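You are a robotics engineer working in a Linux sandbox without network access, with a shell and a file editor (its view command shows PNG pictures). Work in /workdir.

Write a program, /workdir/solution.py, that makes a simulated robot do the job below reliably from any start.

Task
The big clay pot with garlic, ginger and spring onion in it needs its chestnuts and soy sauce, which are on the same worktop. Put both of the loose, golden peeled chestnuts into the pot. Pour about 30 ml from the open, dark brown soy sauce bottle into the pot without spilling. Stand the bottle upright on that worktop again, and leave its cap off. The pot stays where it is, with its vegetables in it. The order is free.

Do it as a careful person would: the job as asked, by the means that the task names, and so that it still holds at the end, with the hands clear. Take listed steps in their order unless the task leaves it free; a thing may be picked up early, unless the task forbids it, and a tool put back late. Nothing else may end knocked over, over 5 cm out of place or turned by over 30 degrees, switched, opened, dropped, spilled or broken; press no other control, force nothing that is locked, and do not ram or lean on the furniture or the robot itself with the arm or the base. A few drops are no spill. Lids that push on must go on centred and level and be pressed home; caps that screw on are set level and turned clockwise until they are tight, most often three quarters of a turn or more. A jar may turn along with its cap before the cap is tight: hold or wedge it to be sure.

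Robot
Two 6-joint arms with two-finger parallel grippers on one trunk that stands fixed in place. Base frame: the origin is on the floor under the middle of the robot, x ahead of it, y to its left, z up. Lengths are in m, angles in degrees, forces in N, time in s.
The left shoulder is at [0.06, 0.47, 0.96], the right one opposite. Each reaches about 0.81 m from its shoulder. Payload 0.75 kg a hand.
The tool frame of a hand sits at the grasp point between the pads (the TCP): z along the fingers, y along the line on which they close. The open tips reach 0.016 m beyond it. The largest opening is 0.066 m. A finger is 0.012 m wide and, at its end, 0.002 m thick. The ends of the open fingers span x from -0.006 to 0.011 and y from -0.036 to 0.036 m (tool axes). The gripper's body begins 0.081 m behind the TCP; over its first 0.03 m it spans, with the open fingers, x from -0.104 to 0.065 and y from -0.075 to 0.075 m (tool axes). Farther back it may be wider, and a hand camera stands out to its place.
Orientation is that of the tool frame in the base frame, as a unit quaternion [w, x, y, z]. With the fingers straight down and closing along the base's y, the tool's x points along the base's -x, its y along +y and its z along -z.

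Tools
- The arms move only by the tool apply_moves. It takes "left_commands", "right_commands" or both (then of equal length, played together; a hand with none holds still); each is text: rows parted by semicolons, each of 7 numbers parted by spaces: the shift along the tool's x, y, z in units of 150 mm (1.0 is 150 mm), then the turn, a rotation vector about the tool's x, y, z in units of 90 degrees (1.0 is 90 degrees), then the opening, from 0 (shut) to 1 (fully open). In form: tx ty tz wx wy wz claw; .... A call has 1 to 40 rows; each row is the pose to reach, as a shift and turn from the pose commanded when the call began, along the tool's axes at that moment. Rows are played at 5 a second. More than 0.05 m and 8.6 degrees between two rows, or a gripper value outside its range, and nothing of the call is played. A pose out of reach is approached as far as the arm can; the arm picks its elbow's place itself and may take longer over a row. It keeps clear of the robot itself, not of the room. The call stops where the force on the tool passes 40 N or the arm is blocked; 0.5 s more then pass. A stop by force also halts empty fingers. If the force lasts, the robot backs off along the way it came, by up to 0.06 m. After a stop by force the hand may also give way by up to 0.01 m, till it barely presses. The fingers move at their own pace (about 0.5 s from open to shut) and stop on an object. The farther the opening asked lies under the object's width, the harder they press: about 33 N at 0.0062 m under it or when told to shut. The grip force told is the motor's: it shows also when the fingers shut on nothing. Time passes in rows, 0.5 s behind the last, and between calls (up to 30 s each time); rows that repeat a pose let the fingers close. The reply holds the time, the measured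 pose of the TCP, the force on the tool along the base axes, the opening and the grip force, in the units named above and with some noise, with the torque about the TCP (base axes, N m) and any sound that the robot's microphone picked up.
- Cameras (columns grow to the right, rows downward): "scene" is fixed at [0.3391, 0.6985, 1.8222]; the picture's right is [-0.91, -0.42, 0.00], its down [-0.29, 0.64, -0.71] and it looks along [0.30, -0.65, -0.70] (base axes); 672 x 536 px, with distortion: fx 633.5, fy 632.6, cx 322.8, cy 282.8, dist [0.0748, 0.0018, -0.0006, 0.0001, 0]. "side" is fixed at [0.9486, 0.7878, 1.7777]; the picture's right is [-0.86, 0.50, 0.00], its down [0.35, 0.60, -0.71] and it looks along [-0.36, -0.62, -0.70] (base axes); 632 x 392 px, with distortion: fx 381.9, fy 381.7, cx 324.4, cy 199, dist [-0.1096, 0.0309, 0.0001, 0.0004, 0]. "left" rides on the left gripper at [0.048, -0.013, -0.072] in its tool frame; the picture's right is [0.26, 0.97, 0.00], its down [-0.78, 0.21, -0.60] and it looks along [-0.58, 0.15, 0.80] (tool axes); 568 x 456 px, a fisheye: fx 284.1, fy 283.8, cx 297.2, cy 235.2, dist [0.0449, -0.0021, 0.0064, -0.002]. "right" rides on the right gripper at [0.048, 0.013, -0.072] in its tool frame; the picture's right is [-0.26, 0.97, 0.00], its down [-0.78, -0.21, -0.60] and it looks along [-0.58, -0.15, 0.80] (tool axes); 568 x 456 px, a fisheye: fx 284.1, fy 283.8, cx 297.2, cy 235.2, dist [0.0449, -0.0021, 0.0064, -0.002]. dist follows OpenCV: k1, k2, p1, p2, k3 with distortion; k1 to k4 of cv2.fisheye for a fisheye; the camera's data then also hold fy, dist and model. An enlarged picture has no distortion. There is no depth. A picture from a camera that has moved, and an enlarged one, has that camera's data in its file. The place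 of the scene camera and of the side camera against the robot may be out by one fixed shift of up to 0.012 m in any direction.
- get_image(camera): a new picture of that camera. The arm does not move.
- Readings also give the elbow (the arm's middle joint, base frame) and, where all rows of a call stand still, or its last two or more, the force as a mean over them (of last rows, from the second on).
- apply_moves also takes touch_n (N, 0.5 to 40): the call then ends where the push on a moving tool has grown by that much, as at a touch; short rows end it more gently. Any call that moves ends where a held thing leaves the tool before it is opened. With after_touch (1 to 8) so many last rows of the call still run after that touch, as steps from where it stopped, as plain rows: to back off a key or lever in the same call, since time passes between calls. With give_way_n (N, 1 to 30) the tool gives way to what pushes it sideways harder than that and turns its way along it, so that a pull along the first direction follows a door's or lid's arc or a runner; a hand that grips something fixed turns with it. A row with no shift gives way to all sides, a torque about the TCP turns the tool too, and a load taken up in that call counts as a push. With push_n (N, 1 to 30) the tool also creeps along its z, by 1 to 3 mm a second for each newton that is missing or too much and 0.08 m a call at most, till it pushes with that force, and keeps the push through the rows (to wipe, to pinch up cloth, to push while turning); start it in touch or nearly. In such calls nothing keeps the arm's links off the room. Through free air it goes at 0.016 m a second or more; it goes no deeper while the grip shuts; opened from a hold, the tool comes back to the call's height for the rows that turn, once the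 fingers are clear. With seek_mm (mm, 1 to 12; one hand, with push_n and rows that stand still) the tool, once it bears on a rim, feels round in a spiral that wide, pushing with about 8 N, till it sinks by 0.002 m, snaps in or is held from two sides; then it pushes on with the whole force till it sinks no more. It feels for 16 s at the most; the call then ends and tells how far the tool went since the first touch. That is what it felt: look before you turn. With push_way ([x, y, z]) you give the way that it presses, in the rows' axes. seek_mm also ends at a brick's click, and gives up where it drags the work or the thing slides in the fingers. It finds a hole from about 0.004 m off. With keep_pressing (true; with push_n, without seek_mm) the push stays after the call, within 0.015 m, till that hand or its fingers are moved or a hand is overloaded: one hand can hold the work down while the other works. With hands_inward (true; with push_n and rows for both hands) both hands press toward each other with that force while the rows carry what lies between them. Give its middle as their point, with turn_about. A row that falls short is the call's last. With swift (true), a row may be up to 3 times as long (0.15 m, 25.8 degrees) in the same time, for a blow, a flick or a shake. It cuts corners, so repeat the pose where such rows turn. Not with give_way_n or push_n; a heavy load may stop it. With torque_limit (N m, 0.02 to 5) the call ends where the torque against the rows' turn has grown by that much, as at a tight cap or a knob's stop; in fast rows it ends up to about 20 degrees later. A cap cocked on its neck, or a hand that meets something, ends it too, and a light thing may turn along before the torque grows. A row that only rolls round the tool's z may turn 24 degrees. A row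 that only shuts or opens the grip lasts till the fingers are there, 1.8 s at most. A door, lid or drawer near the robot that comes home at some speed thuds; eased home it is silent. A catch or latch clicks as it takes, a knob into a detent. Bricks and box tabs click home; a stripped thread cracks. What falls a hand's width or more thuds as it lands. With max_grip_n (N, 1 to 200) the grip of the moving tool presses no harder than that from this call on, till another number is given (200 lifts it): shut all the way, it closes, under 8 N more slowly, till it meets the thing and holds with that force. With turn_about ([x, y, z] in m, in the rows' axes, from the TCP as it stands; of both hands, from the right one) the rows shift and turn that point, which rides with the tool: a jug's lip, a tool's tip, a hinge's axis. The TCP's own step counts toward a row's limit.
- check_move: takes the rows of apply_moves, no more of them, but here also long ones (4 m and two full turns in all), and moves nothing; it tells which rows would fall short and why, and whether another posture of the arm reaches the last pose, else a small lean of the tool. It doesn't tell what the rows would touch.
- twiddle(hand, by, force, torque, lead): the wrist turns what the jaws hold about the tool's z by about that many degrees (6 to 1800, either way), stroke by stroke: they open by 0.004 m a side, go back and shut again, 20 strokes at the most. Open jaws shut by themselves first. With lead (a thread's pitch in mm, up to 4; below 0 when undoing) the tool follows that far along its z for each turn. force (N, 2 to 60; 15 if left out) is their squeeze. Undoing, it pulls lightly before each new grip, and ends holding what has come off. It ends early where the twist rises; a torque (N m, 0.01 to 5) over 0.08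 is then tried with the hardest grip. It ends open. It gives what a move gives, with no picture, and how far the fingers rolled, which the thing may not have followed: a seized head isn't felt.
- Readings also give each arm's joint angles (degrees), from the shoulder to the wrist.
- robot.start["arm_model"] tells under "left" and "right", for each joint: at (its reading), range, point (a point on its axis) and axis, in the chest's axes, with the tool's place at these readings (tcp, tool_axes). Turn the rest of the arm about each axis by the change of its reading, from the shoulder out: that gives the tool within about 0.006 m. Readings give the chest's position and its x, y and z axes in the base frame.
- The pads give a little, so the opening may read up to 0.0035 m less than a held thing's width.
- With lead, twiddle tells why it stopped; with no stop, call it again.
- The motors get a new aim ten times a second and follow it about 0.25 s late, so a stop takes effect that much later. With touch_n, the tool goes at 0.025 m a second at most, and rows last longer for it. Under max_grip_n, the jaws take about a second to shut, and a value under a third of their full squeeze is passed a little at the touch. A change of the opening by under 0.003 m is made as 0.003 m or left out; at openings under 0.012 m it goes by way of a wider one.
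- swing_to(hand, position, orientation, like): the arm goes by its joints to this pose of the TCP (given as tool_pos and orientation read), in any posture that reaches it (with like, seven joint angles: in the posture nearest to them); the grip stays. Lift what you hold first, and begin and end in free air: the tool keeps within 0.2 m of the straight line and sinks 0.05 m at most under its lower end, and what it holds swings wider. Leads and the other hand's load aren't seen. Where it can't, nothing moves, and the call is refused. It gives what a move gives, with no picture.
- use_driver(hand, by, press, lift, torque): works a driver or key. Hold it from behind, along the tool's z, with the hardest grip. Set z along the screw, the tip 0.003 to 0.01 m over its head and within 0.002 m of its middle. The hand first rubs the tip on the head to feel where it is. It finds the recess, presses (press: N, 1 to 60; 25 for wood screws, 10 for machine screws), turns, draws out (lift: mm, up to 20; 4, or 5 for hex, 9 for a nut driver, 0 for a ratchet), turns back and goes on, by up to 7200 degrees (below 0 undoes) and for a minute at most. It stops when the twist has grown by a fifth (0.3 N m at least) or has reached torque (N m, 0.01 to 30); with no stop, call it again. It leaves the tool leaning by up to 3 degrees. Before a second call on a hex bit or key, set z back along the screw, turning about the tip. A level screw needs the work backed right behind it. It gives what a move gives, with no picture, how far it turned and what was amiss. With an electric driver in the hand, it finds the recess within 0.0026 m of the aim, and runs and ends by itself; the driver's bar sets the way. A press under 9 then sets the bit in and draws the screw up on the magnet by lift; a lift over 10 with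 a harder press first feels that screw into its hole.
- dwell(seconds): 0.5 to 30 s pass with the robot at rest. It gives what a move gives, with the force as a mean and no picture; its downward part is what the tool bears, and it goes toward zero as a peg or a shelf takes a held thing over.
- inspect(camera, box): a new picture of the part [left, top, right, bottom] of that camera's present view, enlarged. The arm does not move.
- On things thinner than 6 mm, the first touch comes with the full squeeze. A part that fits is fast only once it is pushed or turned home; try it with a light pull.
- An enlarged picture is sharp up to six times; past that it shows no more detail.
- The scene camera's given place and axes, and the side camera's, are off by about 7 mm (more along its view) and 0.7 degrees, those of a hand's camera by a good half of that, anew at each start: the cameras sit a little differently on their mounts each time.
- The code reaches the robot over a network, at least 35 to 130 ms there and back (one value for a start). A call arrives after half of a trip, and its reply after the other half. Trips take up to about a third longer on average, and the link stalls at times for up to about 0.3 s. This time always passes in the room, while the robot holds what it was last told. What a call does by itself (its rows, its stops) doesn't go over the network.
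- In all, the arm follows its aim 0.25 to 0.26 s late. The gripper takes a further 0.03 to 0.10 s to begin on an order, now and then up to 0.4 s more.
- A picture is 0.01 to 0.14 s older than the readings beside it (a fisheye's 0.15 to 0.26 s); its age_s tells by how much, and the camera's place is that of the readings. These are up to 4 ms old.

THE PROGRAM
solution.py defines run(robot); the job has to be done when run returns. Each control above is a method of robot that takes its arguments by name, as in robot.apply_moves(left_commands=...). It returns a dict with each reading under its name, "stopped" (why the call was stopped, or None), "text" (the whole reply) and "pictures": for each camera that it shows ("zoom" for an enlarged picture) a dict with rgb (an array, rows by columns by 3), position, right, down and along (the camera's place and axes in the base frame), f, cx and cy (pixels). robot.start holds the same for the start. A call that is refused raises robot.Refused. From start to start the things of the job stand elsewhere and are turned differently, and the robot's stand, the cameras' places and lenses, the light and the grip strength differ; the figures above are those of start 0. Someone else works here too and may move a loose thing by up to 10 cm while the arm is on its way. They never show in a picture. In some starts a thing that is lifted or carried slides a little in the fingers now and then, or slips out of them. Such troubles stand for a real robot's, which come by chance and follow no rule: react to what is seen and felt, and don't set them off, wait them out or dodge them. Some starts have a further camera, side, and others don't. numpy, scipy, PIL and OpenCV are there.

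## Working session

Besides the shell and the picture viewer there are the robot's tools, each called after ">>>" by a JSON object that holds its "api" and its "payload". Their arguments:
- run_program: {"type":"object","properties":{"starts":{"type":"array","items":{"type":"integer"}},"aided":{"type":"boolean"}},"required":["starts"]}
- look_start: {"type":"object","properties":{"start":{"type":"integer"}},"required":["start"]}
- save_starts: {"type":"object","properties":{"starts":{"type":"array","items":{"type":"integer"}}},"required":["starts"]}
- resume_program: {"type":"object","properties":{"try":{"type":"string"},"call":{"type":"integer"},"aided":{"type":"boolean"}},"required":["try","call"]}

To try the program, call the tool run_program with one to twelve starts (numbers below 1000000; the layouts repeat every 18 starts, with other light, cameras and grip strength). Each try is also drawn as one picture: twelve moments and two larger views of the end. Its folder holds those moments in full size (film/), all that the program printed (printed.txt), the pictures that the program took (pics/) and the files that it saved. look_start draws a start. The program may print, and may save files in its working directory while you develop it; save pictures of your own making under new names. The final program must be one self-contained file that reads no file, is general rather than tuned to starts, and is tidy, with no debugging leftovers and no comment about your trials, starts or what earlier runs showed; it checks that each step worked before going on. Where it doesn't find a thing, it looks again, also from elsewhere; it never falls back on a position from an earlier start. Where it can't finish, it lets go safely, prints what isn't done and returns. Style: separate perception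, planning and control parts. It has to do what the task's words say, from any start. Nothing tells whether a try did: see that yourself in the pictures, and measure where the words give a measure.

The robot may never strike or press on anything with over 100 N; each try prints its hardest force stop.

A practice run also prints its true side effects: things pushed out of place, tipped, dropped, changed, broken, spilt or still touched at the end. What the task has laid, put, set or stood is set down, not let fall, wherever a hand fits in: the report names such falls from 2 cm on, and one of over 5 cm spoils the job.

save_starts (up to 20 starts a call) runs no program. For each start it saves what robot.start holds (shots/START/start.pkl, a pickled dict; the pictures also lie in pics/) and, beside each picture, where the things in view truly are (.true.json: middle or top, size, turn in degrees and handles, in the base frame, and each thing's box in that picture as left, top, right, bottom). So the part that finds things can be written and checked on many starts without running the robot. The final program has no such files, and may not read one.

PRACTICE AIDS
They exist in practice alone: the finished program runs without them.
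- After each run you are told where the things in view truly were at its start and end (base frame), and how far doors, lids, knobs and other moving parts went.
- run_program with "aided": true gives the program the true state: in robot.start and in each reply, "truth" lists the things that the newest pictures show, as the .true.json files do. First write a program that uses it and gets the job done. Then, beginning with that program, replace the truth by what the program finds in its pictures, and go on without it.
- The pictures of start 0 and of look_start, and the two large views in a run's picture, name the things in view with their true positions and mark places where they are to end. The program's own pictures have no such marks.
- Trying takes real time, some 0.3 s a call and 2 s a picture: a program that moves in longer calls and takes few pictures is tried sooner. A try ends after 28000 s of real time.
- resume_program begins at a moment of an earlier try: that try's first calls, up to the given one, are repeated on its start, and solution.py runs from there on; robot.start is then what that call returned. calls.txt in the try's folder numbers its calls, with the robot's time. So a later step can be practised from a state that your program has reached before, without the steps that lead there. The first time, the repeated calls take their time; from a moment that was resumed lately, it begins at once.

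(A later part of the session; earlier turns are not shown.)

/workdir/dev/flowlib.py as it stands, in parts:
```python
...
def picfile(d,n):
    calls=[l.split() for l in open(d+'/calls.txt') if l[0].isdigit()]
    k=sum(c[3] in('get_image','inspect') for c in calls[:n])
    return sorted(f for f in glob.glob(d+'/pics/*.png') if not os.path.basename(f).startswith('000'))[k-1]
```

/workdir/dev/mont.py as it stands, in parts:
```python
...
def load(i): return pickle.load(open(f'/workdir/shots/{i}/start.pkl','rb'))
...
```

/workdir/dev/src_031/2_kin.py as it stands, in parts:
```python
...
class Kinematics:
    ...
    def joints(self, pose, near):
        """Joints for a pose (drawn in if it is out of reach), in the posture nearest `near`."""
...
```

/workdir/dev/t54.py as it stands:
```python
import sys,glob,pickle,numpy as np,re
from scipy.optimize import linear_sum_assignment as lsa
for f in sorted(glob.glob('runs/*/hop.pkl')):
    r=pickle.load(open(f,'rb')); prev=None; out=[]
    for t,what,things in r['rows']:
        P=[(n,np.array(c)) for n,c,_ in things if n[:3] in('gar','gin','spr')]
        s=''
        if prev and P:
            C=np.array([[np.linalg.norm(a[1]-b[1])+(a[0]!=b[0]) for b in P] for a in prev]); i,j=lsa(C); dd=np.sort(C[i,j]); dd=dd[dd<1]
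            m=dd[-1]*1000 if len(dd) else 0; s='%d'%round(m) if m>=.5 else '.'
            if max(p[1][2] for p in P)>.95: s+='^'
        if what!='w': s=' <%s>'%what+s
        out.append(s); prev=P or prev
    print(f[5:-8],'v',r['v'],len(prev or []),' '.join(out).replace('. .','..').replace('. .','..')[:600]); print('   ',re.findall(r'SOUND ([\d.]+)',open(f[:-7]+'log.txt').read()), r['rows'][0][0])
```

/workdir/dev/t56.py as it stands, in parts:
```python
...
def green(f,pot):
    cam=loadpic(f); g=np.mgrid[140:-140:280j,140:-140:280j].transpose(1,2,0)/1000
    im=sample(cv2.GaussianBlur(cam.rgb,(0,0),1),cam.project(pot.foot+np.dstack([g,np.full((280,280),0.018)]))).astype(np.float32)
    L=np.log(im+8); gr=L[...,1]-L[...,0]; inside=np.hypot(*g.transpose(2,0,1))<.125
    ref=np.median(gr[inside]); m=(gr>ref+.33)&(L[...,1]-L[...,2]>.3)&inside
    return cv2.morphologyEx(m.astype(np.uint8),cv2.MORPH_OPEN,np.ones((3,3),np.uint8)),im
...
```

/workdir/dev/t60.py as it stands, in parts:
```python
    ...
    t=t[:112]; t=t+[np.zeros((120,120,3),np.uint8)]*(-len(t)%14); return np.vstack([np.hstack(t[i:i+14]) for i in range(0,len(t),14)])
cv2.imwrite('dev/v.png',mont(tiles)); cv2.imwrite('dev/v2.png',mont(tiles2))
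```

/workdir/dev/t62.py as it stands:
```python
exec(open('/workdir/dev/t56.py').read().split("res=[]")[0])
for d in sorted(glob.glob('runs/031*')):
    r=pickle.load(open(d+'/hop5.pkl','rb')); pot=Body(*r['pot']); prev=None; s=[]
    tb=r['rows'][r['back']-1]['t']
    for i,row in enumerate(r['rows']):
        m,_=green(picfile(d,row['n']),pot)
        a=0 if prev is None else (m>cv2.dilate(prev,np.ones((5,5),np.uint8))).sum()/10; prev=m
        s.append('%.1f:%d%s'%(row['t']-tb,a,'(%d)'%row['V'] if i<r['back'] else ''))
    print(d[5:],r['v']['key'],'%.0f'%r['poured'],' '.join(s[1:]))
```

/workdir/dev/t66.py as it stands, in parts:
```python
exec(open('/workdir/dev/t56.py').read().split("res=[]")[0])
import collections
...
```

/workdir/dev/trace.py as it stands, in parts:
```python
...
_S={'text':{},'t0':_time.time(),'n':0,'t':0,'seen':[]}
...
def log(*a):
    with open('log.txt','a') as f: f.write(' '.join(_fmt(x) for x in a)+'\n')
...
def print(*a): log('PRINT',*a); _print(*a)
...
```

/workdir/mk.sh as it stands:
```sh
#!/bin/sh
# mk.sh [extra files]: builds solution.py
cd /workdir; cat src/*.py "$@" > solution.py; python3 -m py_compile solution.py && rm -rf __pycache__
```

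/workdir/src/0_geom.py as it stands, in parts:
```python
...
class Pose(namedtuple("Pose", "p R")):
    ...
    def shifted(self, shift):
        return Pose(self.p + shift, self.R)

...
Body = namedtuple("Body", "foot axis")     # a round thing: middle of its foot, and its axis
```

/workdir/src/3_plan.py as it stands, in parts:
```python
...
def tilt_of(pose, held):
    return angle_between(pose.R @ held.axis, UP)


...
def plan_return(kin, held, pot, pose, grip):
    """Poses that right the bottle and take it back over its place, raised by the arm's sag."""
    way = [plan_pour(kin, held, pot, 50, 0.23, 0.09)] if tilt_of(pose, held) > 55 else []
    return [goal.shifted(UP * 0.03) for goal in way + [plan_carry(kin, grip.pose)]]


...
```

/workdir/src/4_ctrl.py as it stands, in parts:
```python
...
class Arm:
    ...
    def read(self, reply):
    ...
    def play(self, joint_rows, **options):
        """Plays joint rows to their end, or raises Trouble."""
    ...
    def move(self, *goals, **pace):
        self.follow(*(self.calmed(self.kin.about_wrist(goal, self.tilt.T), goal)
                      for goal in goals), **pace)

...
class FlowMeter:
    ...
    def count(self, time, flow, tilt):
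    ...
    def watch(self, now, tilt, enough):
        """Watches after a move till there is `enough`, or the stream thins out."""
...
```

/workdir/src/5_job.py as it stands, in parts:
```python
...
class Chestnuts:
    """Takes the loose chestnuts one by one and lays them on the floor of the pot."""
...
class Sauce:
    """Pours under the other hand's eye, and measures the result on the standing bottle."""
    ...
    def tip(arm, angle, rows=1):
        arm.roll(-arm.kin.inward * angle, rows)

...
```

```bash
cd /workdir && python3 - <<'EOF'
import pickle,glob,re
for d in sorted(glob.glob('runs/035*')):
    r=pickle.load(open(d+'/hop6.pkl','rb'))
    print(d[14:],' '.join('%s:%d%s'%(x['what'],x['wall'],'T'*x['thud']) for x in r['rows'][1:]))
EOF
grep -n "thud" runs/035*/log.txt | cut -c1-200; grep -A8 -B14 "thud" runs/035_start4115/log.txt | cut -c1-220; grep -A3 -B8 "thud" runs/035_start4112/log.txt | cut -c1-220
```

```text
4105 back:61 raise:238 T8:18 T15:5 T4:5 R1:5 R2:5 N:5 R4:4 R2:5 T4:5 R4:5 R1:5 N:4 T15:5 T8:5
4107 back:101 raise:181 R2:47 R1:28 T15:19 T8:23 R4:30 T4:26 N:24 R4:16 T8:4 R1:2 N:2 T15:3 T4:2 R2:2
4108 back:54 raise:152 T15:51 T8:30 R1:11 N:3 R2:3 R4:3 T4:3 R2:3 T4:3 T15:3 T8:4 R1:3 R4:3 N:3
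4109 back:46 raise:59 R2:5 R4:5 T15:4 N:4 T4:5 T8:4 R1:5 R4:5 T8:4 T15:4 N:4 T4:4 R1:4 R2:4
4110 back:47 raise:163 R2:61 R4:58 T4:22 R1:22 T8:22 T15:20 N:25 T4:23 R1:20 R4:15 T8:16 T15:15 R2:17 N:12
4111 back:31 raise:33 R2:11 R4:3 T4:3 R1:3 T8:3 T15:3 N:2 T4:3 R1:3 R4:3 T8:3 T15:3 R2:3 N:3
4112 back:42 raise:69 T4:31 T15:58T T8:30 N:13 R4:3 R1:3 R2:3 T15:3 R1:3 T8:3 R4:3 R2:3 T4:3 N:2
4113 back:59 raise:63 N:4 T8:4 T15:4 T4:4 R1:4 R4:5 R2:4 R2:4 N:4 T15:5 T8:4 T4:4 R1:4 R4:4
4114 back:63 raise:121 T8:25 T4:30 T15:14 R4:3 N:2 R1:3 R2:2 T8:3 T15:4 N:3 R1:3 R2:3 T4:3 R4:3
4115 back:70 raise:119T T15:15 R1:3 T4:3 R4:3 R2:3 T8:3 N:3 T4:3 R1:3 T15:3 N:3 R2:4 R4:4 T8:3
4116 back:48 raise:109 N:66 R2:45 T15:36 R4:34 R1:23 T4:26 T8:4 T8:3 R1:3 T4:3 R2:3 R4:3 N:3 T15:3
4120 back:73 raise:171 R4:32 T4:34 T8:30 R1:32 R2:30 N:22 T15:19 T8:19 T15:14 R4:13 R2:11 R1:3 T4:5 N:4
runs/035_start4112/log.txt:109:   TEXT heard: thud
runs/035_start4115/log.txt:106:   TEXT heard: thud
 #99 t57.3 r n1 Pose([ 0.6619 -0.1248  1.0805] y10 p19) err [  1.   1. -13.] [-1.3  0.5 -0.2] F [-16. -14.  -5.] w 0.0488 g32 q [ 37  35  60 -58  29 -20] T82.42 
    seen 0.1 model 0.0 burst 0.1 max 0.70 n15 poured 0.0 veg z 0.936
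 #115 t59.1 r n1 Pose([ 0.662  -0.1246  1.0804] y10 p19) err [  1.   1. -13.] [-1.3  0.4  0.1] F [-1.  1.  0.] w 0.0488 g33 q [ 37  35  60 -58  29 -20] T82.60 
    seen 0.1 model 0.1 burst 0.1 max 0.67 n15 poured 0.0 veg z 0.936
 #131 t61.0 r n1 Pose([ 0.6624 -0.1245  1.081 ] y10 p18) err [  1.   1. -12.] [-1.   0.4  0.1] F [ 1.  2. -1.] w 0.0488 g32 q [ 37  35  60 -58  29 -20] T83.12 
    seen 1.1 model 1.2 burst 1.4 max 2.70 n14 poured 0.0 veg z 0.936
 #146 t62.7 r n1 Pose([ 0.6621 -0.1242  1.0797] y10 p18) err [  1.   2. -13.] [-1.2  0.3 -0.4] F [-13. -10.  -5.] w 0.0488 g33 q [ 37  35  60 -58  29 -21] T84.02 
    seen 5.0 model 5.0 burst 6.0 max 6.96 n16 poured 0.0 veg z 0.936
 #163 t64.6 r n1 Pose([ 0.6624 -0.1243  1.0804] y10 p18) err [  1.   2. -13.] [-1.1  0.3 -0. ] F [-8. -8. -2.] w 0.0488 g32 q [ 37  35  60 -58  29 -21] T84.16 
    seen 9.7 model 9.6 burst 12.7 max 3.79 n1 poured 0.0 veg z 0.936
 #166 t66.5 r n1 Pose([ 0.6621 -0.124   1.0793] y10 p19) err [  1.   2. -14.] [-1.4  0.2 -0.2] F [-0. -1. -2.] w 0.0488 g33 q [ 37  35  60 -58  29 -22] T84.70 
 #169 t69.3 r n1 Pose([ 0.6623 -0.1242  1.079 ] y10 p19) err [  1.   2. -14.] [-1.3  0.4  0. ] F [4. 4. 1.] w 0.0488 g32 q [ 37  35  60 -58  29 -22] T84.97 
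 #171 t71.1 r n1 Pose([ 0.6623 -0.1242  1.0782] y10 p18) err [  1.   2. -15.] [-1.3  0.3  0.1] F [6. 4. 1.] w 0.0488 g33 q [ 37  35  60 -59  29 -22] T85.42 
 #174 t73.6 r n4 Pose([ 0.6617 -0.1241  1.0764] y10 p19) err [  0.   2. -17.] [-1.6  0.4 -1. ] F [-5. -4. -4.] w 0.0485 g32 q [ 37  35  60 -58  29 -16] T78.83 
   TEXT heard: thud
 #176 t77.3 r n15 Pose([ 0.6418 -0.1414  1.1261] y9 p21) err [  8.   6. -41.] [-2.3  2.5 -1.6] F [ 7.  5. -8.] w 0.0485 g32 q [ 37  29  60 -46  35  -5] T56.65 
 #178 t79.5 r n8 Pose([ 0.642  -0.2626  1.137 ] y9 p21) err [  8.   5. -30.] [-2.2  2.2 -0.7] F [19. 10. -0.] w 0.0485 g31 q [ 24  15  80 -36  22 -16] T55.68 
 #180 t81.8 r n8 Pose([ 0.6413 -0.2638  1.1384] y9 p21) err [  7.   4. -29.] [-1.7  2.2 -0.5] F [16.  7. -2.] w 0.0485 g31 q [ 24  15  80 -36  21  -7] T48.04 
 #182 t84.0 r n8 Pose([ 0.6336 -0.2361  1.1565] y10 p19) err [ -0.  -1. -10.] [-0.7  0.9 -0.1] F [-15. -11.  -9.] w 0.0485 g32 q [ 28  16  77 -40  24  -2] T47.59 
 #184 t86.2 r n8 Pose([ 0.6334 -0.2336  1.1565] y10 p20) err [ -0.   2. -10.] [-0.3  1.6 -0.7] F [-14.  -9.  -9.] w 0.0485 g31 q [ 28  16  76 -40  25  29] T18.17 
 #186 t88.5 r n8 Pose([ 0.6343 -0.234   1.1583] y10 p19) err [ 1.  1. -9.] [-0.1  0.9  0.5] F [-2. -2. -1.] w 0.0481 g31 q [ 28  16  76 -41  25  15] T31.92 
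 #188 t90.7 r n8 Pose([ 0.6344 -0.1707  1.1549] y10 p20) err [  1.   0. -12.] [-0.8  1.3 -0.4] F [-16. -13. -10.] w 0.0481 g31 q [ 34  23  65 -45  32  19] T32.71 
 #190 t92.9 r n8 Pose([ 0.6346 -0.1704  1.1553] y10 p19) err [  1.   1. -12.] [-0.7  1.2 -0.3] F [-13. -12.  -8.] w 0.0481 g32 q [ 34  23  65 -45  32  19] T32.62 
    seen 5.5 model 5.6 burst 6.3 max 5.88 n3 poured 0.0 veg z 0.936
 #153 t66.7 r n1 Pose([ 0.6427 -0.074   1.0844] y15 p14) err [  1.   1. -16.] [-1.6  0.4 -0.4] F [-10.  -9.  -4.] w 0.049 g18 q [ 41  37  59 -75  27  -6] T83.59 
    seen 12.0 model 12.0 burst 14.8 max 9.33 n1 poured 0.0 veg z 0.936
 #158 t70.8 r n1 Pose([ 0.6431 -0.0743  1.0846] y14 p14) err [  2.   1. -16.] [-1.5  0.5 -0.3] F [-11. -12.  -3.] w 0.049 g18 q [ 41  37  59 -75  27  -6] T84.03 
 #161 t73.6 r n1 Pose([ 0.6434 -0.0738  1.0853] y14 p14) err [  2.   2. -15.] [-1.4  0.4 -0.2] F [-2. -1. -1.] w 0.049 g18 q [ 41  37  59 -76  27  -7] T84.45 
 #163 t75.1 r n4 Pose([ 0.6433 -0.0735  1.0846] y15 p14) err [  2.   2. -16.] [-1.2  0.4 -0.7] F [-1. -2. -1.] w 0.049 g18 q [ 41  37  59 -76  27   1] T77.50 
 #165 t78.8 r n15 Pose([ 0.6303 -0.0875  1.1306] y14 p13) err [  9.   9. -42.] [-2.4  2.  -1.7] F [16. 13. -6.] w 0.049 g18 q [ 41  32  60 -69  28  16] T55.90 
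 #167 t81.0 r n8 Pose([ 0.6294 -0.1198  1.1341] y14 p13) err [  8.   9. -38.] [-2.4  2.3 -1.3] F [20. 18. -2.] w 0.049 g18 q [ 39  27  67 -73  25  21] T55.53 
   TEXT heard: thud
 #169 t83.2 r n8 Pose([ 0.6299 -0.2429  1.1433] y14 p13) err [  9.   6. -29.] [-2.   2.  -0.7] F [18. 11. -5.] w 0.049 g18 q [ 25  13  87 -86  11  34] T55.04 
 #171 t85.6 r n8 Pose([ 0.6212 -0.1843  1.1612] y14 p11) err [ -0.  -0. -11.] [-1.   0.7 -0.4] F [-14. -11.  -5.] w 0.049 g18 q [ 33  16  79 -79  18  27] T55.03 
 #173 t87.8 r n8 Pose([ 0.6214 -0.1838  1.1618] y14 p11) err [ -0.   0. -11.] [-0.9  0.7 -0.2] F [-14. -10.  -4.] w 0.049 g18 q [ 33  17  79 -79  18  27] T54.87 
```

```bash
cd /workdir && grep -c thud runs/031*/log.txt; python3 dev/t62.py | cut -c1-330; python3 dev/t54.py | cut -c1-400 | tail -50; ls -la --time-style=full-iso runs/031_start4000/pics | tail -22 | cut -c30-
```

```text
runs/031_start4000/log.txt:0
runs/031_start4001/log.txt:0
runs/031_start4002/log.txt:0
runs/031_start4003/log.txt:0
runs/031_start4005/log.txt:1
runs/031_start4006/log.txt:0
runs/031_start4007/log.txt:0
runs/031_start4008/log.txt:0
runs/031_start4018/log.txt:0
runs/031_start4019/log.txt:0
runs/031_start4020/log.txt:0
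runs/031_start4021/log.txt:0
031_start4000 A 34 -10.9:22(9) -9.8:1(11) -8.5:0(13) -7.4:0(16) -6.1:0(19) -4.8:0(21) -3.7:0(24) -2.4:0(28) -1.1:7(31) 0.0:19(31) 1.3:21 2.8:34 4.1:19 5.4:12 6.8:15 8.1:36 9.4:0 10.8:3 12.2:0 13.5:1 15.9:1 18.2:1 20.6:2 22.9:0 68.8:86
031_start4001 SW 31 -19.6:0(10) -18.5:8(12) -17.3:0(13) -16.1:0(13) -15.2:5(15) -14.0:1(17) -12.8:0(18) -11.6:2(19) -10.4:0(19) -9.5:0(19) -8.6:0(20) -7.7:0(21) -6.6:5(24) -5.4:8(26) -4.2:27(27) -3.0:8(28) -2.1:11(28) -0.9:4(29) 0.0:16(29) 1.1:17 2.3:6 3.5:19 4.7:12 5.9:1 7.1:4 8.3:4 9.5:14 10.6:27 11.8:14 14.0:11 16.2:2 18.4:0 
031_start4002 F 33 -2.8:0(11) -1.7:0(18) -0.8:0(26) 0.0:9(26) 1.2:9 2.3:7 3.4:3 4.5:7 5.6:6 6.7:2 7.9:4 9.0:10 10.1:1 11.2:2 13.3:0 15.4:2 17.5:2 19.6:0 52.3:1
031_start4003 L 26 -5.6:0(10) -4.5:1(13) -3.2:0(17) -2.0:2(19) -1.0:0(22) 0.0:0(22) 1.2:1 2.5:2 3.8:7 5.1:15 6.3:9 7.6:17 8.8:3 10.1:2 11.4:0 12.6:1 14.9:0 17.1:0 19.4:0 21.6:0 53.4:37
031_start4005 A 34 -9.9:2(9) -8.7:0(13) -7.5:1(15) -6.6:0(17) -5.4:0(20) -4.2:0(23) -3.3:0(25) -2.1:0(28) -0.9:2(30) 0.0:0(30) 1.3:12 2.5:30 3.7:4 4.9:9 6.1:1 7.3:4 8.5:3 9.7:17 10.9:7 12.1:8 14.3:1 16.5:5 18.7:3 20.9:1 53.6:10
031_start4006 SW 24 -20.0:0(9) -18.9:0(12) -17.7:0(14) -16.6:1(15) -15.6:0(15) -14.4:1(16) -13.6:0(16) -12.8:3(17) -11.7:8(19) -10.6:0(20) -9.5:5(21) -8.4:0(22) -7.6:0(22) -6.8:0(23) -5.7:24(25) -4.6:7(27) -3.5:1(28) -2.4:3(29) -1.6:3(29) -0.8:0(30) 0.0:3(30) 1.1:2 2.2:0 3.3:0 4.4:4 5.5:8 6.6:4 7.7:0 8.8:0 9.9:1 11.0:0 13.1:12 1
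031_start4007 F 29 -3.3:4(11) -2.0:10(19) -1.0:23(26) 0.0:30(26) 1.3:29 2.6:0 3.9:0 5.2:0 6.5:0 7.8:0 9.1:0 10.4:0 11.7:0 13.0:0 15.2:0 17.5:0 19.8:0 22.1:0 55.3:35
031_start4008 L 26 -6.9:0(10) -5.8:0(12) -5.0:9(13) -3.9:4(15) -3.1:0(17) -2.0:0(20) -0.9:2(21) 0.0:1(21) 1.1:17 2.2:34 3.3:12 4.4:2 5.5:10 6.6:7 7.7:15 8.8:0 9.9:8 11.0:4 13.1:6 15.2:1 17.3:22 19.5:1 52.7:38
031_start4018 A 32 -9.9:0(8) -8.7:0(11) -7.8:0(12) -6.8:3(14) -5.6:4(17) -4.4:2(20) -3.5:3(22) -2.1:7(25) -1.1:5(28) 0.0:33(28) 1.2:38 2.4:8 3.5:3 4.7:27 6.0:7 7.2:11 8.3:18 9.5:8 10.8:8 12.0:10 14.3:0 16.5:1 18.7:0 20.9:0 63.4:2
031_start4019 SW 24 -16.8:0(14) -15.6:0(16) -14.4:0(17) -13.1:4(18) -11.9:11(19) -11.0:4(20) -9.8:3(22) -8.6:0(23) -7.4:1(24) -6.1:14(25) -5.2:12(26) -4.0:0(27) -2.8:2(28) -1.9:1(28) -0.9:11(29) 0.0:4(29) 1.2:26 2.4:0 3.7:0 4.9:0 6.1:0 7.3:0 8.5:1 9.7:0 10.9:2 12.1:0 14.3:0 16.6:1 18.8:0 21.0:0 54.7:63
031_start4020 F 38 -3.1:0(13) -1.9:0(22) -0.9:8(29) 0.0:4(29) 1.3:16 2.5:26 3.8:10 5.0:7 6.3:24 7.5:15 8.7:10 10.0:3 11.2:5 12.4:3 14.7:4 16.9:1 19.2:0 21.4:0 54.9:6
031_start4021 L 28 -4.1:0(15) -2.9:4(17) -2.0:38(19) -0.8:1(22) 0.0:4(22) 1.2:2 2.4:6 3.5:5 4.7:0 5.8:0 7.0:0 8.2:0 9.3:0 10.5:0 11.7:0 13.8:0 16.0:0 18.1:0 20.3:1 51.6:16
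020_start133 v 2 11  <tip>  <tip -0.3>....  <tip 0.0>....  <tip 0.5>....  <tip 1.0>....  <tip 1.0>....  <tip 1.9>....  <tip 2.2>....  <tip 2.6>....  <tip 3.6>. 1 . 1 69 69 13  <back>50 4 1 .......... 2 28 14 26 1 ......... 1 3 2 ...........
    [] 52.3
020_start151 v 2 11  <tip>  <tip -0.1>....  <tip 0.1>....  <tip 0.5>....  <tip 1.2>....  <tip 1.3>....  <tip 1.9>....  <tip 3.0>.. 43 52  <tip 3.1>92^ 74 1 1  <tip 3.4>... 1  <tip 3.9>.. 1 1 ...  <back>30^ 34 20 80 10 89 89 1 1 ................................
    [] 51.5
020_start169 v 2 11  <tip>  <tip -0.1>....  <tip 0.3>....  <tip 1.1>....  <tip 1.1>....  <tip 1.5>....  <tip 1.9>....  <tip 2.5>.. 1 1  <tip 3.5>. 16 12 . 1 26 18  <back>. 1 1 1 .....................................
    [] 53.9
020_start187 v 2 11  <tip>  <tip -0.2>....  <tip 0.5>....  <tip 0.9>....  <tip 1.5>....  <tip 1.9>....  <tip 2.5>....  <tip 2.6>.. 1 .  <tip 3.2>3 73 1 .  <tip 3.9>. 4 .. 1 . 1  <back>. 17 17 8 34 28 12 2 . 3 5 4 .............................
    [] 52.6
021_start133 v 1 11  <tip>  <tip -0.2>....  <tip 0.4>....  <tip 0.8>....  <tip 1.0>....  <tip 1.5>....  <tip 2.1>....  <tip 2.3>....  <tip 2.8>.. 1 9  <tip 3.7>.. 1 . 1 75 4  <back>36 37 2 33^ 253^ 263 .........................
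    ['99.1'] 53.8
021_start151 v 1 11  <tip>  <tip -0.0>....  <tip 0.1>....  <tip 0.8>....  <tip 1.4>....  <tip 1.7>....  <tip 1.9>....  <tip 2.3>....  <tip 3.0>....  <tip 3.4>. 4 . 27 29 30 30  <back>8 53 101 1 ...........................
    [] 54.4
021_start169 v 1 11  <tip>  <tip -0.2>....  <tip 0.5>....  <tip 0.7>....  <tip 1.3>....  <tip 1.7>....  <tip 2.3>....  <tip 2.6>....  <tip 3.0>....  <tip 3.5>1 19 24 41 43 31 22  <back>16 8 10 12 2 ..........................
    [] 54.4
021_start187 v 1 11  <tip>  <tip -0.6>....  <tip -0.6>....  <tip 0.3>....  <tip 0.4>....  <tip 1.0>....  <tip 1.4>....  <tip 2.3>....  <tip 2.4>....  <tip 2.5>....  <tip 3.5>. 10 73 66 35 24 77  <back>10 13 7 5 9 7 3 ........................
    [] 53.4
022_start114 v 0 10  <tip 0.02> ..  <tip 0.66>.....  <tip 0.95>.....  <tip 1.00>..  <tip 1.18>.....  <tip 1.51>.....  <tip 2.03>...........  <tip 2.01>..  <tip 2.74>. 1 .........  <tip 2.76>..  <tip 3.05>...... 2 ....  <tip 3.43>1 3 1 2 107^ 107 5 10 11 5 4  <tip 3.81>.. 2 1 2 . 1 . 1 1 .  <tip 3.81>..  <tip 4.27>2 1 9 64 1 . 1 1 1 ..  <back>3 5 5 1 .......
    [] 67.2
022_start117 v 0 11  <tip 0.11> ..  <tip 0.32>.....  <tip 0.74>.....  <tip 0.90>.....  <tip 1.69>... 2 .  <tip 1.61>. 5  <tip 2.40>4 1 ... 1 .....  <tip 2.33>..  <tip 2.33>..  <tip 3.04>2 46^ 34 39 9 10 5 3 1 ..  <tip 3.17>3 1 130^ .^ 1^ 1^ 2^ 2^ 2^ 2^ 1^  <tip 3.34>.^ .^ 1^ .^ .^ .^ .^ .^ .^ 1^ 1^  <tip 4.15>.^ .^ 1^ .^ .^ .^ .^ 1^ .^ .^ .^  <back>.^ .^ .^ .^ .^ .^ .^ .^ .^ .^ .^
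    ['110.6'] 53.8
022_start123 v 0 11  <tip 0.41> ..  <tip 0.49>..  <tip 1.22>.....  <tip 1.36>.....  <tip 1.44>..  <tip 2.12>...... 1 ....  <tip 2.18>..  <tip 2.20>..  <tip 2.98>6 3 3 1 8 9 4 30 . 10 .  <tip 3.11>1 1 14 2 6 7 .....  <tip 3.68>1 1 ...... 1 ..  <tip 3.61>..  <tip 3.89>1 1 . 82 82 1 1 25 ...  <tip 4.29>1 .. 1 1 1 1 1 .. 1  <back>...........
    [] 63.0
022_start126 v 0 11  <tip 0.30> ..  <tip 0.27>..  <tip 0.91>.....  <tip 0.91>..  <tip 1.07>.....  <tip 1.26>. 1 ...  <tip 1.53>.....  <tip 2.43>.. 86 . 4 4 6 5 6 7 8  <tip 2.34>. 2  <tip 2.84>1 1 6 1 .......  <tip 3.28>2 1 . 1 10 7 1 9 26 1 1^  <tip 3.20>1 .  <tip 3.77>2 2 1 ... 1 1 ...  <tip 3.72>..  <tip 4.06>. 2 .. 2 2 3 .. 1 .  <back>2 2 .. 1 1 1 ....
    ['134.1'] 72.4
022_start127 v 0 11  <tip 0.29> ..  <tip 0.72>.....  <tip 0.85>.... 1  <tip 1.62>2 . 1 ..  <tip 1.67>1 1  <tip 1.79>4 13 1 ..  <tip 2.08>3 4 4 13 2 3 3 4 1 1 1  <tip 2.52>1 1 1 5 2 48^ 41 4 4 8 4  <tip 2.59>6 2  <tip 3.19>.. 1 3 18 13 .... 1  <tip 3.11>..  <tip 3.81>.. 1 ........  <tip 3.80>..  <tip 3.79>..  <tip 4.51>....... 1 ...  <back>1 ..........
    [] 113.2
022_start128 v 0 11  <tip 0.30> ..  <tip 0.95>.....  <tip 0.99>..  <tip 1.61>.....  <tip 1.56>..  <tip 2.08>. 1 2 .. 43 .... 1  <tip 2.21>1 2 9 48 2 2 1 ....  <tip 2.77>1 1 1 4 4 4 20 8 1 ..  <tip 2.77>..  <tip 3.30>15 1 6 2 2 2 .....  <tip 3.23>..  <tip 3.92>5 3 19 5 2 .. 6 25 24 3  <back>40^ 70 63 7 9 47 3 ....
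    [] 53.2
022_start133 v 0 11  <tip 0.19> ..  <tip 0.09>..  <tip 0.76>.....  <tip 0.97>.....  <tip 1.16>.....  <tip 1.84>.....  <tip 2.25>....... 45 . 1 .  <tip 2.27>..  <tip 2.48>. 45 1 ........  <tip 3.12>45 ........ 45 .  <tip 3.24>...........  <tip 3.78>5 . 1 . 1 .... 1 9  <tip 3.72>29^ 30  <tip 4.22>4 9 8 3 9 1 .....  <back>1 . 48 8 10 50 . 1 ...
    ['151.5', '170.2'] 67.3
022_start151 v 0 11  <tip 0.42> ..  <tip 0.57>.....  <tip 1.05>.....  <tip 1.57>.....  <tip 1.77>.....  <tip 1.83>..  <tip 2.35>...........  <tip 2.35>..  <tip 2.89>........ 1 ..  <tip 2.91>..  <tip 3.49>45 ..........  <tip 3.84>45 1 . 56 .......  <tip 3.97>...........  <back>1 8 12 12 12 2 1 1 ...
    [] 56.3
023_start117 v 0 11  <tip 0.31>  <tip 0.83>..........................  <tip 1.43>..........................  <tip 1.55>..........................  <tip 2.31>........ 3 .......... 2 3 3 . 1 1 1  <tip 2.72>1 1 ...... 2 . 1 . 2 2 ............  <tip 3.50>............................ 1 1 . 1 1 1 1 1 1 ..............  <back>1 1 1 1 2 1 1 1 5 6 4 2 3 1 1 ..... 1 . 1 .. 1 .................................
    [] 70.3
023_start123 v 0 11  <tip 0.24>  <tip 0.86>..........................  <tip 1.58>..........................  <tip 1.76>..........................  <tip 2.41>.............. 26^ 41^ 29 6 3 5 2 1 ....  <tip 2.40>1 ......... 1 .......... 1 .. 1 .  <tip 3.35>1 ..... 1 .. 1 ...... 1 1 .. 1 .. 66^ 122^ 51 6 1 1 ......... 1 1 1 58^ 46 5 10 3 1 2 1 2 2  <back>10 4 13 14 5 1 23 13 22 2 3 5 1 1 1 1 . 1 . 2 1
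    [] 68.8
023_start126 v 0 11  <tip -0.05>  <tip 0.52>..........................  <tip 1.07>..........................  <tip 1.32>..........................  <tip 1.97>..........................  <tip 2.26>..........................  <tip 2.88>.... 1 .....................  <tip 3.21>......................... 1 3 2 2 1 1 1 1 1 1 ........ 1 1 1 1 1 2 1 1  <back>1 .. 1 1 1 1 1 ............. 1 ... 3 3 13^ 22^ 2
    [] 68.2
023_start133 v 0 11  <tip 0.37>  <tip 0.87>..........................  <tip 1.39>..........................  <tip 1.47>..........................  <tip 2.05>..........................  <tip 2.33>....................... 1 1 1  <tip 2.99>..........................  <tip 3.75>........................................... 1 .......  <back>1 2 1 1 2 2 2 1 1 1 1 . 1 . 1 1 6 6 79^ 30^ 12^ 45^ 65 4 3 1 1 44
    [] 66.2
024_start117 v 0 11  <tip -0.27>  <tip 3.42>... 122^  <back>28 6 11 43 77 1 1 4 2 ..............
    [] 72.7
024_start123 v 0 11  <tip 0.22>  <tip 3.16>.. 1 .  <back>. 19 6 9 27 8 .................
    [] 71.5
024_start126 v 0 11  <tip -0.97>  <tip 2.93>... 4  <back>30 9 16 66 128 19 ......... 5 19 2 5 6 29 25 2
    [] 71.4
024_start133 v 0 11  <tip -0.53>  <tip 3.39>....  <back>7 4 15 1 ...................
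    [] 73.3
93 1970-01-01 00:00:00.000000000 +0000 254_zoom.json
92 1970-01-01 00:00:00.000000000 +0000 254_zoom.png
74 1970-01-01 00:00:00.000000000 +0000 260_right.json
75 1970-01-01 00:00:00.000000000 +0000 260_right.png
71 1970-01-01 00:00:00.000000000 +0000 262_right.json
20 1970-01-01 00:00:00.000000000 +0000 262_right.png
73 1970-01-01 00:00:00.000000000 +0000 275_right.json
76 1970-01-01 00:00:00.000000000 +0000 275_right.png
74 1970-01-01 00:00:00.000000000 +0000 278_right.json
64 1970-01-01 00:00:00.000000000 +0000 278_right.png
75 1970-01-01 00:00:00.000000000 +0000 280_right.json
94 1970-01-01 00:00:00.000000000 +0000 280_right.png
73 1970-01-01 00:00:00.000000000 +0000 282_right.json
77 1970-01-01 00:00:00.000000000 +0000 282_right.png
99 1970-01-01 00:00:00.000000000 +0000 283_zoom.json
89 1970-01-01 00:00:00.000000000 +0000 283_zoom.png
74 1970-01-01 00:00:00.000000000 +0000 286_right.json
86 1970-01-01 00:00:00.000000000 +0000 286_right.png
98 1970-01-01 00:00:00.000000000 +0000 287_zoom.json
37 1970-01-01 00:00:00.000000000 +0000 287_zoom.png
93 1970-01-01 00:00:00.000000000 +0000 288_zoom.json
34 1970-01-01 00:00:00.000000000 +0000 288_zoom.png
```

```bash
cd /workdir && grep -B3 -A2 thud runs/031_start4005/log.txt | cut -c1-200; cat > dev/t67.py <<'EOF'
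exec(open('/workdir/dev/t56.py').read().split("res=[]")[0])
ims=[]
for d in sorted(glob.glob('runs/035*')):
    r=pickle.load(open(d+'/hop6.pkl','rb')); pot=Body(*r['pot'])
    pair=[]
    for row in (r['rows'][0],r['rows'][-1]):
        m,im=green(picfile(d,row['n']),pot); pair.append(np.clip(im*1.3,0,255).astype(np.uint8)[15:-15,15:-15])
    im=np.hstack(pair).copy(); cv2.putText(im,d[-4:],(5,18),0,.6,(255,255,0),2); ims.append(im)
g=np.vstack([np.hstack(ims[i:i+3]) for i in range(0,12,3)])
cv2.imwrite('dev/v.png',g[...,::-1])
EOF
python3 dev/t67.py; sed -n '/class StreamWatch/,/^# ====/p' src/1c_find.py
```

```text
 #251 t213.1 r n5 Pose([ 0.6289 -0.2362  1.009 ] y23 p15) err [-0. -2. -7.] [ 0.1  1.  -0.3] F [-8. -5.  0.] w 0.049 g34 q [ 22  22 100   1 -16  -6] T0.34 
 #252 t213.9 r n1 Pose([ 0.6298 -0.2354  1.0041] y23 p15) err [-0. -1. -5.] [ 0.2  1.4 -0.4] F [-5. -2.  3.] w 0.049 g33 q [ 22  22 100   1 -17  -6] T0.34 
 #253 t214.7 r n1 Pose([ 0.6315 -0.2347  1.0001] y23 p15) err [ 1.  0. -2.] [ 0.2  0.9 -0.2] F [3. 2. 4.] w 0.049 g33 q [ 22  23 100   0 -18  -5] T0.46 
   TEXT heard: thud
 #254 t215.5 r n1 Pose([ 0.6314 -0.2347  0.9928] y23 p15) err [ 1.  0. -3.] [ 0.2  1.  -0.3] F [ 2. -0.  5.] w 0.049 g32 q [ 22  24 100   0 -19  -5] T0.37 
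 #255 t216.3 r n1 Pose([ 0.6322 -0.2343  0.9926] y23 p14) err [1. 1. 4.] [ 0.2  0.1 -0.3] F [4. 1. 7.] w 0.049 g33 q [ 22  24 100   0 -21  -5] T1.25 
class StreamWatch:
    """Sees sauce fall, as small colourless patches before the pot's orange far wall."""

    LINEAR = np.linspace(0, 1, 256, dtype=np.float32) ** 2.2
    FAINT, DARK = 1.46, 4.6                # ml a second for each mm of mean width that drops cover

    def __init__(self, camera, pot, mouth):
        rows, columns = np.indices(camera.rgb.shape[:2])
        rays = camera.rays(np.c_[columns.ravel(), rows.ravel()]).reshape(*rows.shape, 3)
        toward = at_height(mouth - camera.position, 0)
        passing = camera.position + rays * (toward @ toward / (rays @ toward))[..., None]
        wall = np.zeros(rows.shape, np.uint8)
        band = [ring(pot, radius, height, angles, camera.position)[0] for radius, height, angles
                in ((RIM_RADIUS, RIM_HEIGHT, np.arange(100, 261, 5)),
                    (0.116, 0.045, np.arange(260, 99, -5)))]
        cv2.fillPoly(wall, [camera.project(np.vstack(band)).astype(np.int32)], 1)
        self.pixel = 1000 * np.linalg.norm(toward) / camera.focal[0]     # mm, at the stream
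        wall &= np.linalg.norm((passing - mouth)[..., :2], axis=-1) < 0.04
        wall &= orange(camera) > 0.5
        wall = cv2.erode(wall, self.patch(2.5, 2.5))
        self.height = wall.sum() * self.pixel ** 2 / 80                  # mm of the stream in view
        require(self.height > 20, "the way of the stream is not clear to see")
        left, top, width, height = cv2.boundingRect(cv2.dilate(wall, self.patch(20, 20)))
        self.part = np.s_[top:top + height, left:left + width]
        self.window = wall[self.part] > 0
        self.past = [self.dullness(camera)]

    def patch(self, height, width):
        return np.ones([2 * round(mm / self.pixel / 2) + 1 for mm in (height, width)], np.uint8)

    def dullness(self, camera):
        red, _, blue = cv2.split(cv2.LUT(camera.rgb[self.part], self.LINEAR))
        colour = cv2.GaussianBlur(red - blue, (0, 0), 0.5 / self.pixel, sigmaY=0.9 / self.pixel)
        return -np.log(np.maximum(colour, 0) + 0.02 * abs(np.median(colour)) + 1e-6)

    def flow(self, camera):
        """The ml a second that fall in this picture."""
        dullness = self.dullness(camera)
        loss = dullness - np.median(self.past, 0)
        self.past = self.past[-6:] + [dullness]
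        broad = cv2.morphologyEx(loss, cv2.MORPH_OPEN, self.patch(0, 14))     # steam and shadows
        loss -= cv2.blur(broad, self.patch(1, 5).T.shape)
        cover = 1 - np.exp(np.median(loss[self.window]) - loss)
        peak = cv2.dilate(cover, self.patch(3, 3))
        drops = peak[self.window & (peak > 0.17) & (cover > 0.55 * peak)]
        return np.where(drops > 0.65, self.DARK, self.FAINT).sum() * self.pixel ** 2 / self.height
```

View /workdir/dev/v.png

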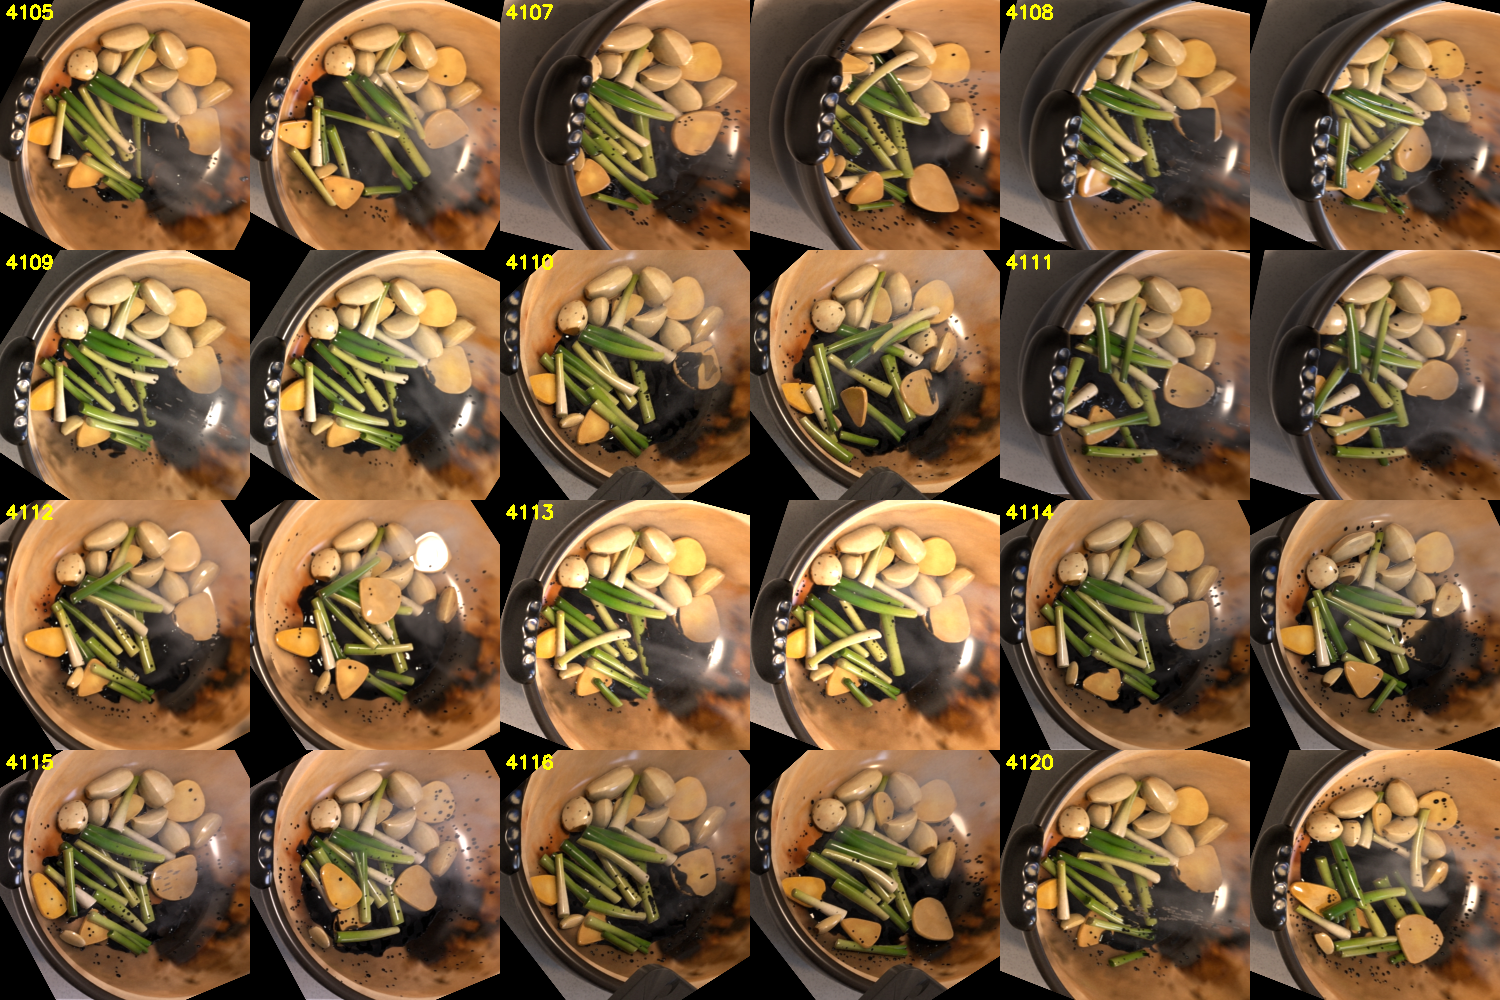

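```bash
cd /workdir && ls runs/032_start4040; cat runs/032_start4040/printed.txt; python3 - <<'EOF'
import glob,re
for f in sorted(glob.glob('runs/*/log.txt')):
    if f[5:8] in('020','021','022','023','024'): continue
    L=open(f).read().split('\n'); tb=None; phase=''; prev=None
    calls=[(i,l) for i,l in enumerate(L) if re.match(r' #\d+ t',l)]
    for i,l in enumerate(L):
        if l.startswith('=='): phase=l.split()[1]
        if l.startswith('== stand'): tb=float(re.match(r' #\d+ t([\d.]+)',[c for j,c in calls if j<i][-1])[1])
        if 'thud' in l:
            nx=[c for j,c in calls if j>i][:1]
            if not nx: continue
            m=re.match(r' #\d+ t([\d.]+) (\w) n(\d+) Pose\(\[(.*?)\].*?err \[(.*?)\].*?(T[\d.]+)? *$',nx[0])
            print(f[5:-8],phase,'dt',round(float(m[1])-tb,1) if tb else None,m[2],'n'+m[3],'z',m[4].split()[2],'err',m[5].split()[2],m[6],l.count('thud'))
EOF
```

```text
calls.txt
film
film.png
flow.pkl
log.txt
pics
printed.txt
solution.py
about 32 ml of sauce poured
Done.
014_start111 stand dt 3.7 r n11 z 1.1272 err -22. T50.45 1
014_start122 pour dt 91.8 r n3 z 1.0892 err -13. T84.71 1
014_start124 stand dt 7.3 r n15 z 1.165 err -29. T12.98 1
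017_start117 stand dt 6.5 r n16 z 1.1652 err -30. T13.64 1
019_start126 stand dt 2.8 r n11 z 1.1106 err -38. T50.59 1
019_start133 stand dt 17.1 r n9 z 1.0178 err -5. T0.18 2
029_start2024 pour dt None r n1 z 1.076 err -16. T79.21 1
029_start2055 stand dt 6.4 r n16 z 1.1544 err -41. T14.79 1
029_start2055 stand dt 20.4 r n1 z 0.99 err 16. T2.11 1
031_start4005 stand dt 20.3 r n1 z 0.9928 err -3. T0.37 1
032_start4040 pour dt None r n1 z 1.0774 err -16. T78.72 1
032_start4040 stand dt 3.4 r n14 z 1.1421 err -43. T19.80 1
032_start4043 stand dt 3.3 r n14 z 1.1542 err -29. T16.55 3
032_start4043 stand dt 5.9 r n9 z 1.0246 err -3. T0.98 1
032_start4044 stand dt 3.5 r n14 z 1.1555 err -28. T15.70 2
032_start4046 survey dt None l n1 z 1.2632 err -7. None 2
032_start4046 stand dt 3.4 r n14 z 1.1553 err -29. T17.46 1
032_start4048 stand dt 10.3 r n9 z 1.0981 err 37. None 1
032_start4049 stand dt 6.1 r n10 z 1.0276 err -2. T1.03 1
035_start4112 pour dt None r n8 z 1.1433 err -29. T55.04 1
035_start4115 pour dt None r n15 z 1.1261 err -41. T56.65 1
```

```bash
cd /workdir && cat > dev/hop7.py <<'EOF'


# ---- experiment: when is the liquid at rest, as told by the time that a call takes ----
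def _dose(self, arm, meter, steepest):
    R=arm.robot; out=[]
    def timed(what,f):
        w=_time.time(); t=_S['last']['t']; f(); dt=_S['last']['t']-t
        out.append('%s@%.0f:%.0f'%(what,tilt_of(arm.pose,self.held),(_time.time()-w)/max(dt,.1))); return (_time.time()-w)/max(dt,.1)
    def rest(n):
        for _ in range(n):
            if timed('d',lambda:R.dwell(seconds=.5))<2.5: break
    def flush(): print(' '.join(out)); out.clear()
    def run_a_little(ml):
        meter.times,meter.flows,meter.moves,meter.seen=[],[],0,0.0
        for _ in range(40):
            tilt=tilt_of(arm.pose,self.held); meter.watch(arm.reply['t'],tilt,ml)
            if meter.seen>ml: return tilt
            timed('t',lambda:self.tip(arm,.5))
    v=_S['V']; rest(4); flush()
    top=run_a_little(3); flush()
    if v==0:
        timed('b',lambda:self.tip(arm,-8,4)); rest(20); flush()
        for _ in range(14): timed('r',lambda:self.tip(arm,-4,2))
    elif v==1:
        for _ in range(16): timed('r',lambda:self.tip(arm,-4,2))
        rest(10)
    elif v==2:
        timed('b',lambda:self.tip(arm,-8)); timed('fast',lambda:arm.move(*plan_return(arm.kin,self.held,arm.pot,arm.pose,_S['grip']))); rest(20)
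    else:
        timed('b',lambda:self.tip(arm,-20,10)); rest(20); flush()
        for _ in range(10): timed('r',lambda:self.tip(arm,-4,2))
    flush()
    for d in (.03,-.03): timed('jerk',lambda:arm.play([arm.kin.joints(arm.aim.shifted(np.array([0,d,0])),arm.q)])); rest(6)
    flush()
    raise KeyboardInterrupt
Sauce.dose=_dose
_lift=Sauce.lift
def _lift2(s,arm,grip): _S['grip']=grip; _lift(s,arm,grip)
Sauce.lift=_lift2
_pp=plan_pour
plan_pour=lambda kin,held,pot,tilt,height,leeway=.065:_pp(kin,held,pot,tilt,max(height,.215),leeway)
Sauce.stand=lambda *a:None
Chestnuts.do=lambda s:[]
_tip0=Sauce.tip
_run5=run
def run(robot):
    b=np.array([t['centre'][:2] for t in robot.start['truth'] if t['name']=='soy sauce bottle'][0])
    B={0:[0.559,-0.244],1:[0.627,-0.248],2:[0.608,-0.247],3:[0.592,-0.208]}
    _S['V']=min(B,key=lambda k:np.linalg.norm(b-B[k])); print('variant',_S['V'])
    try: _run5(robot)
    except KeyboardInterrupt: pass
EOF
./mk.sh dev/trace.py dev/hop7.py
```

```text
(no output)
```

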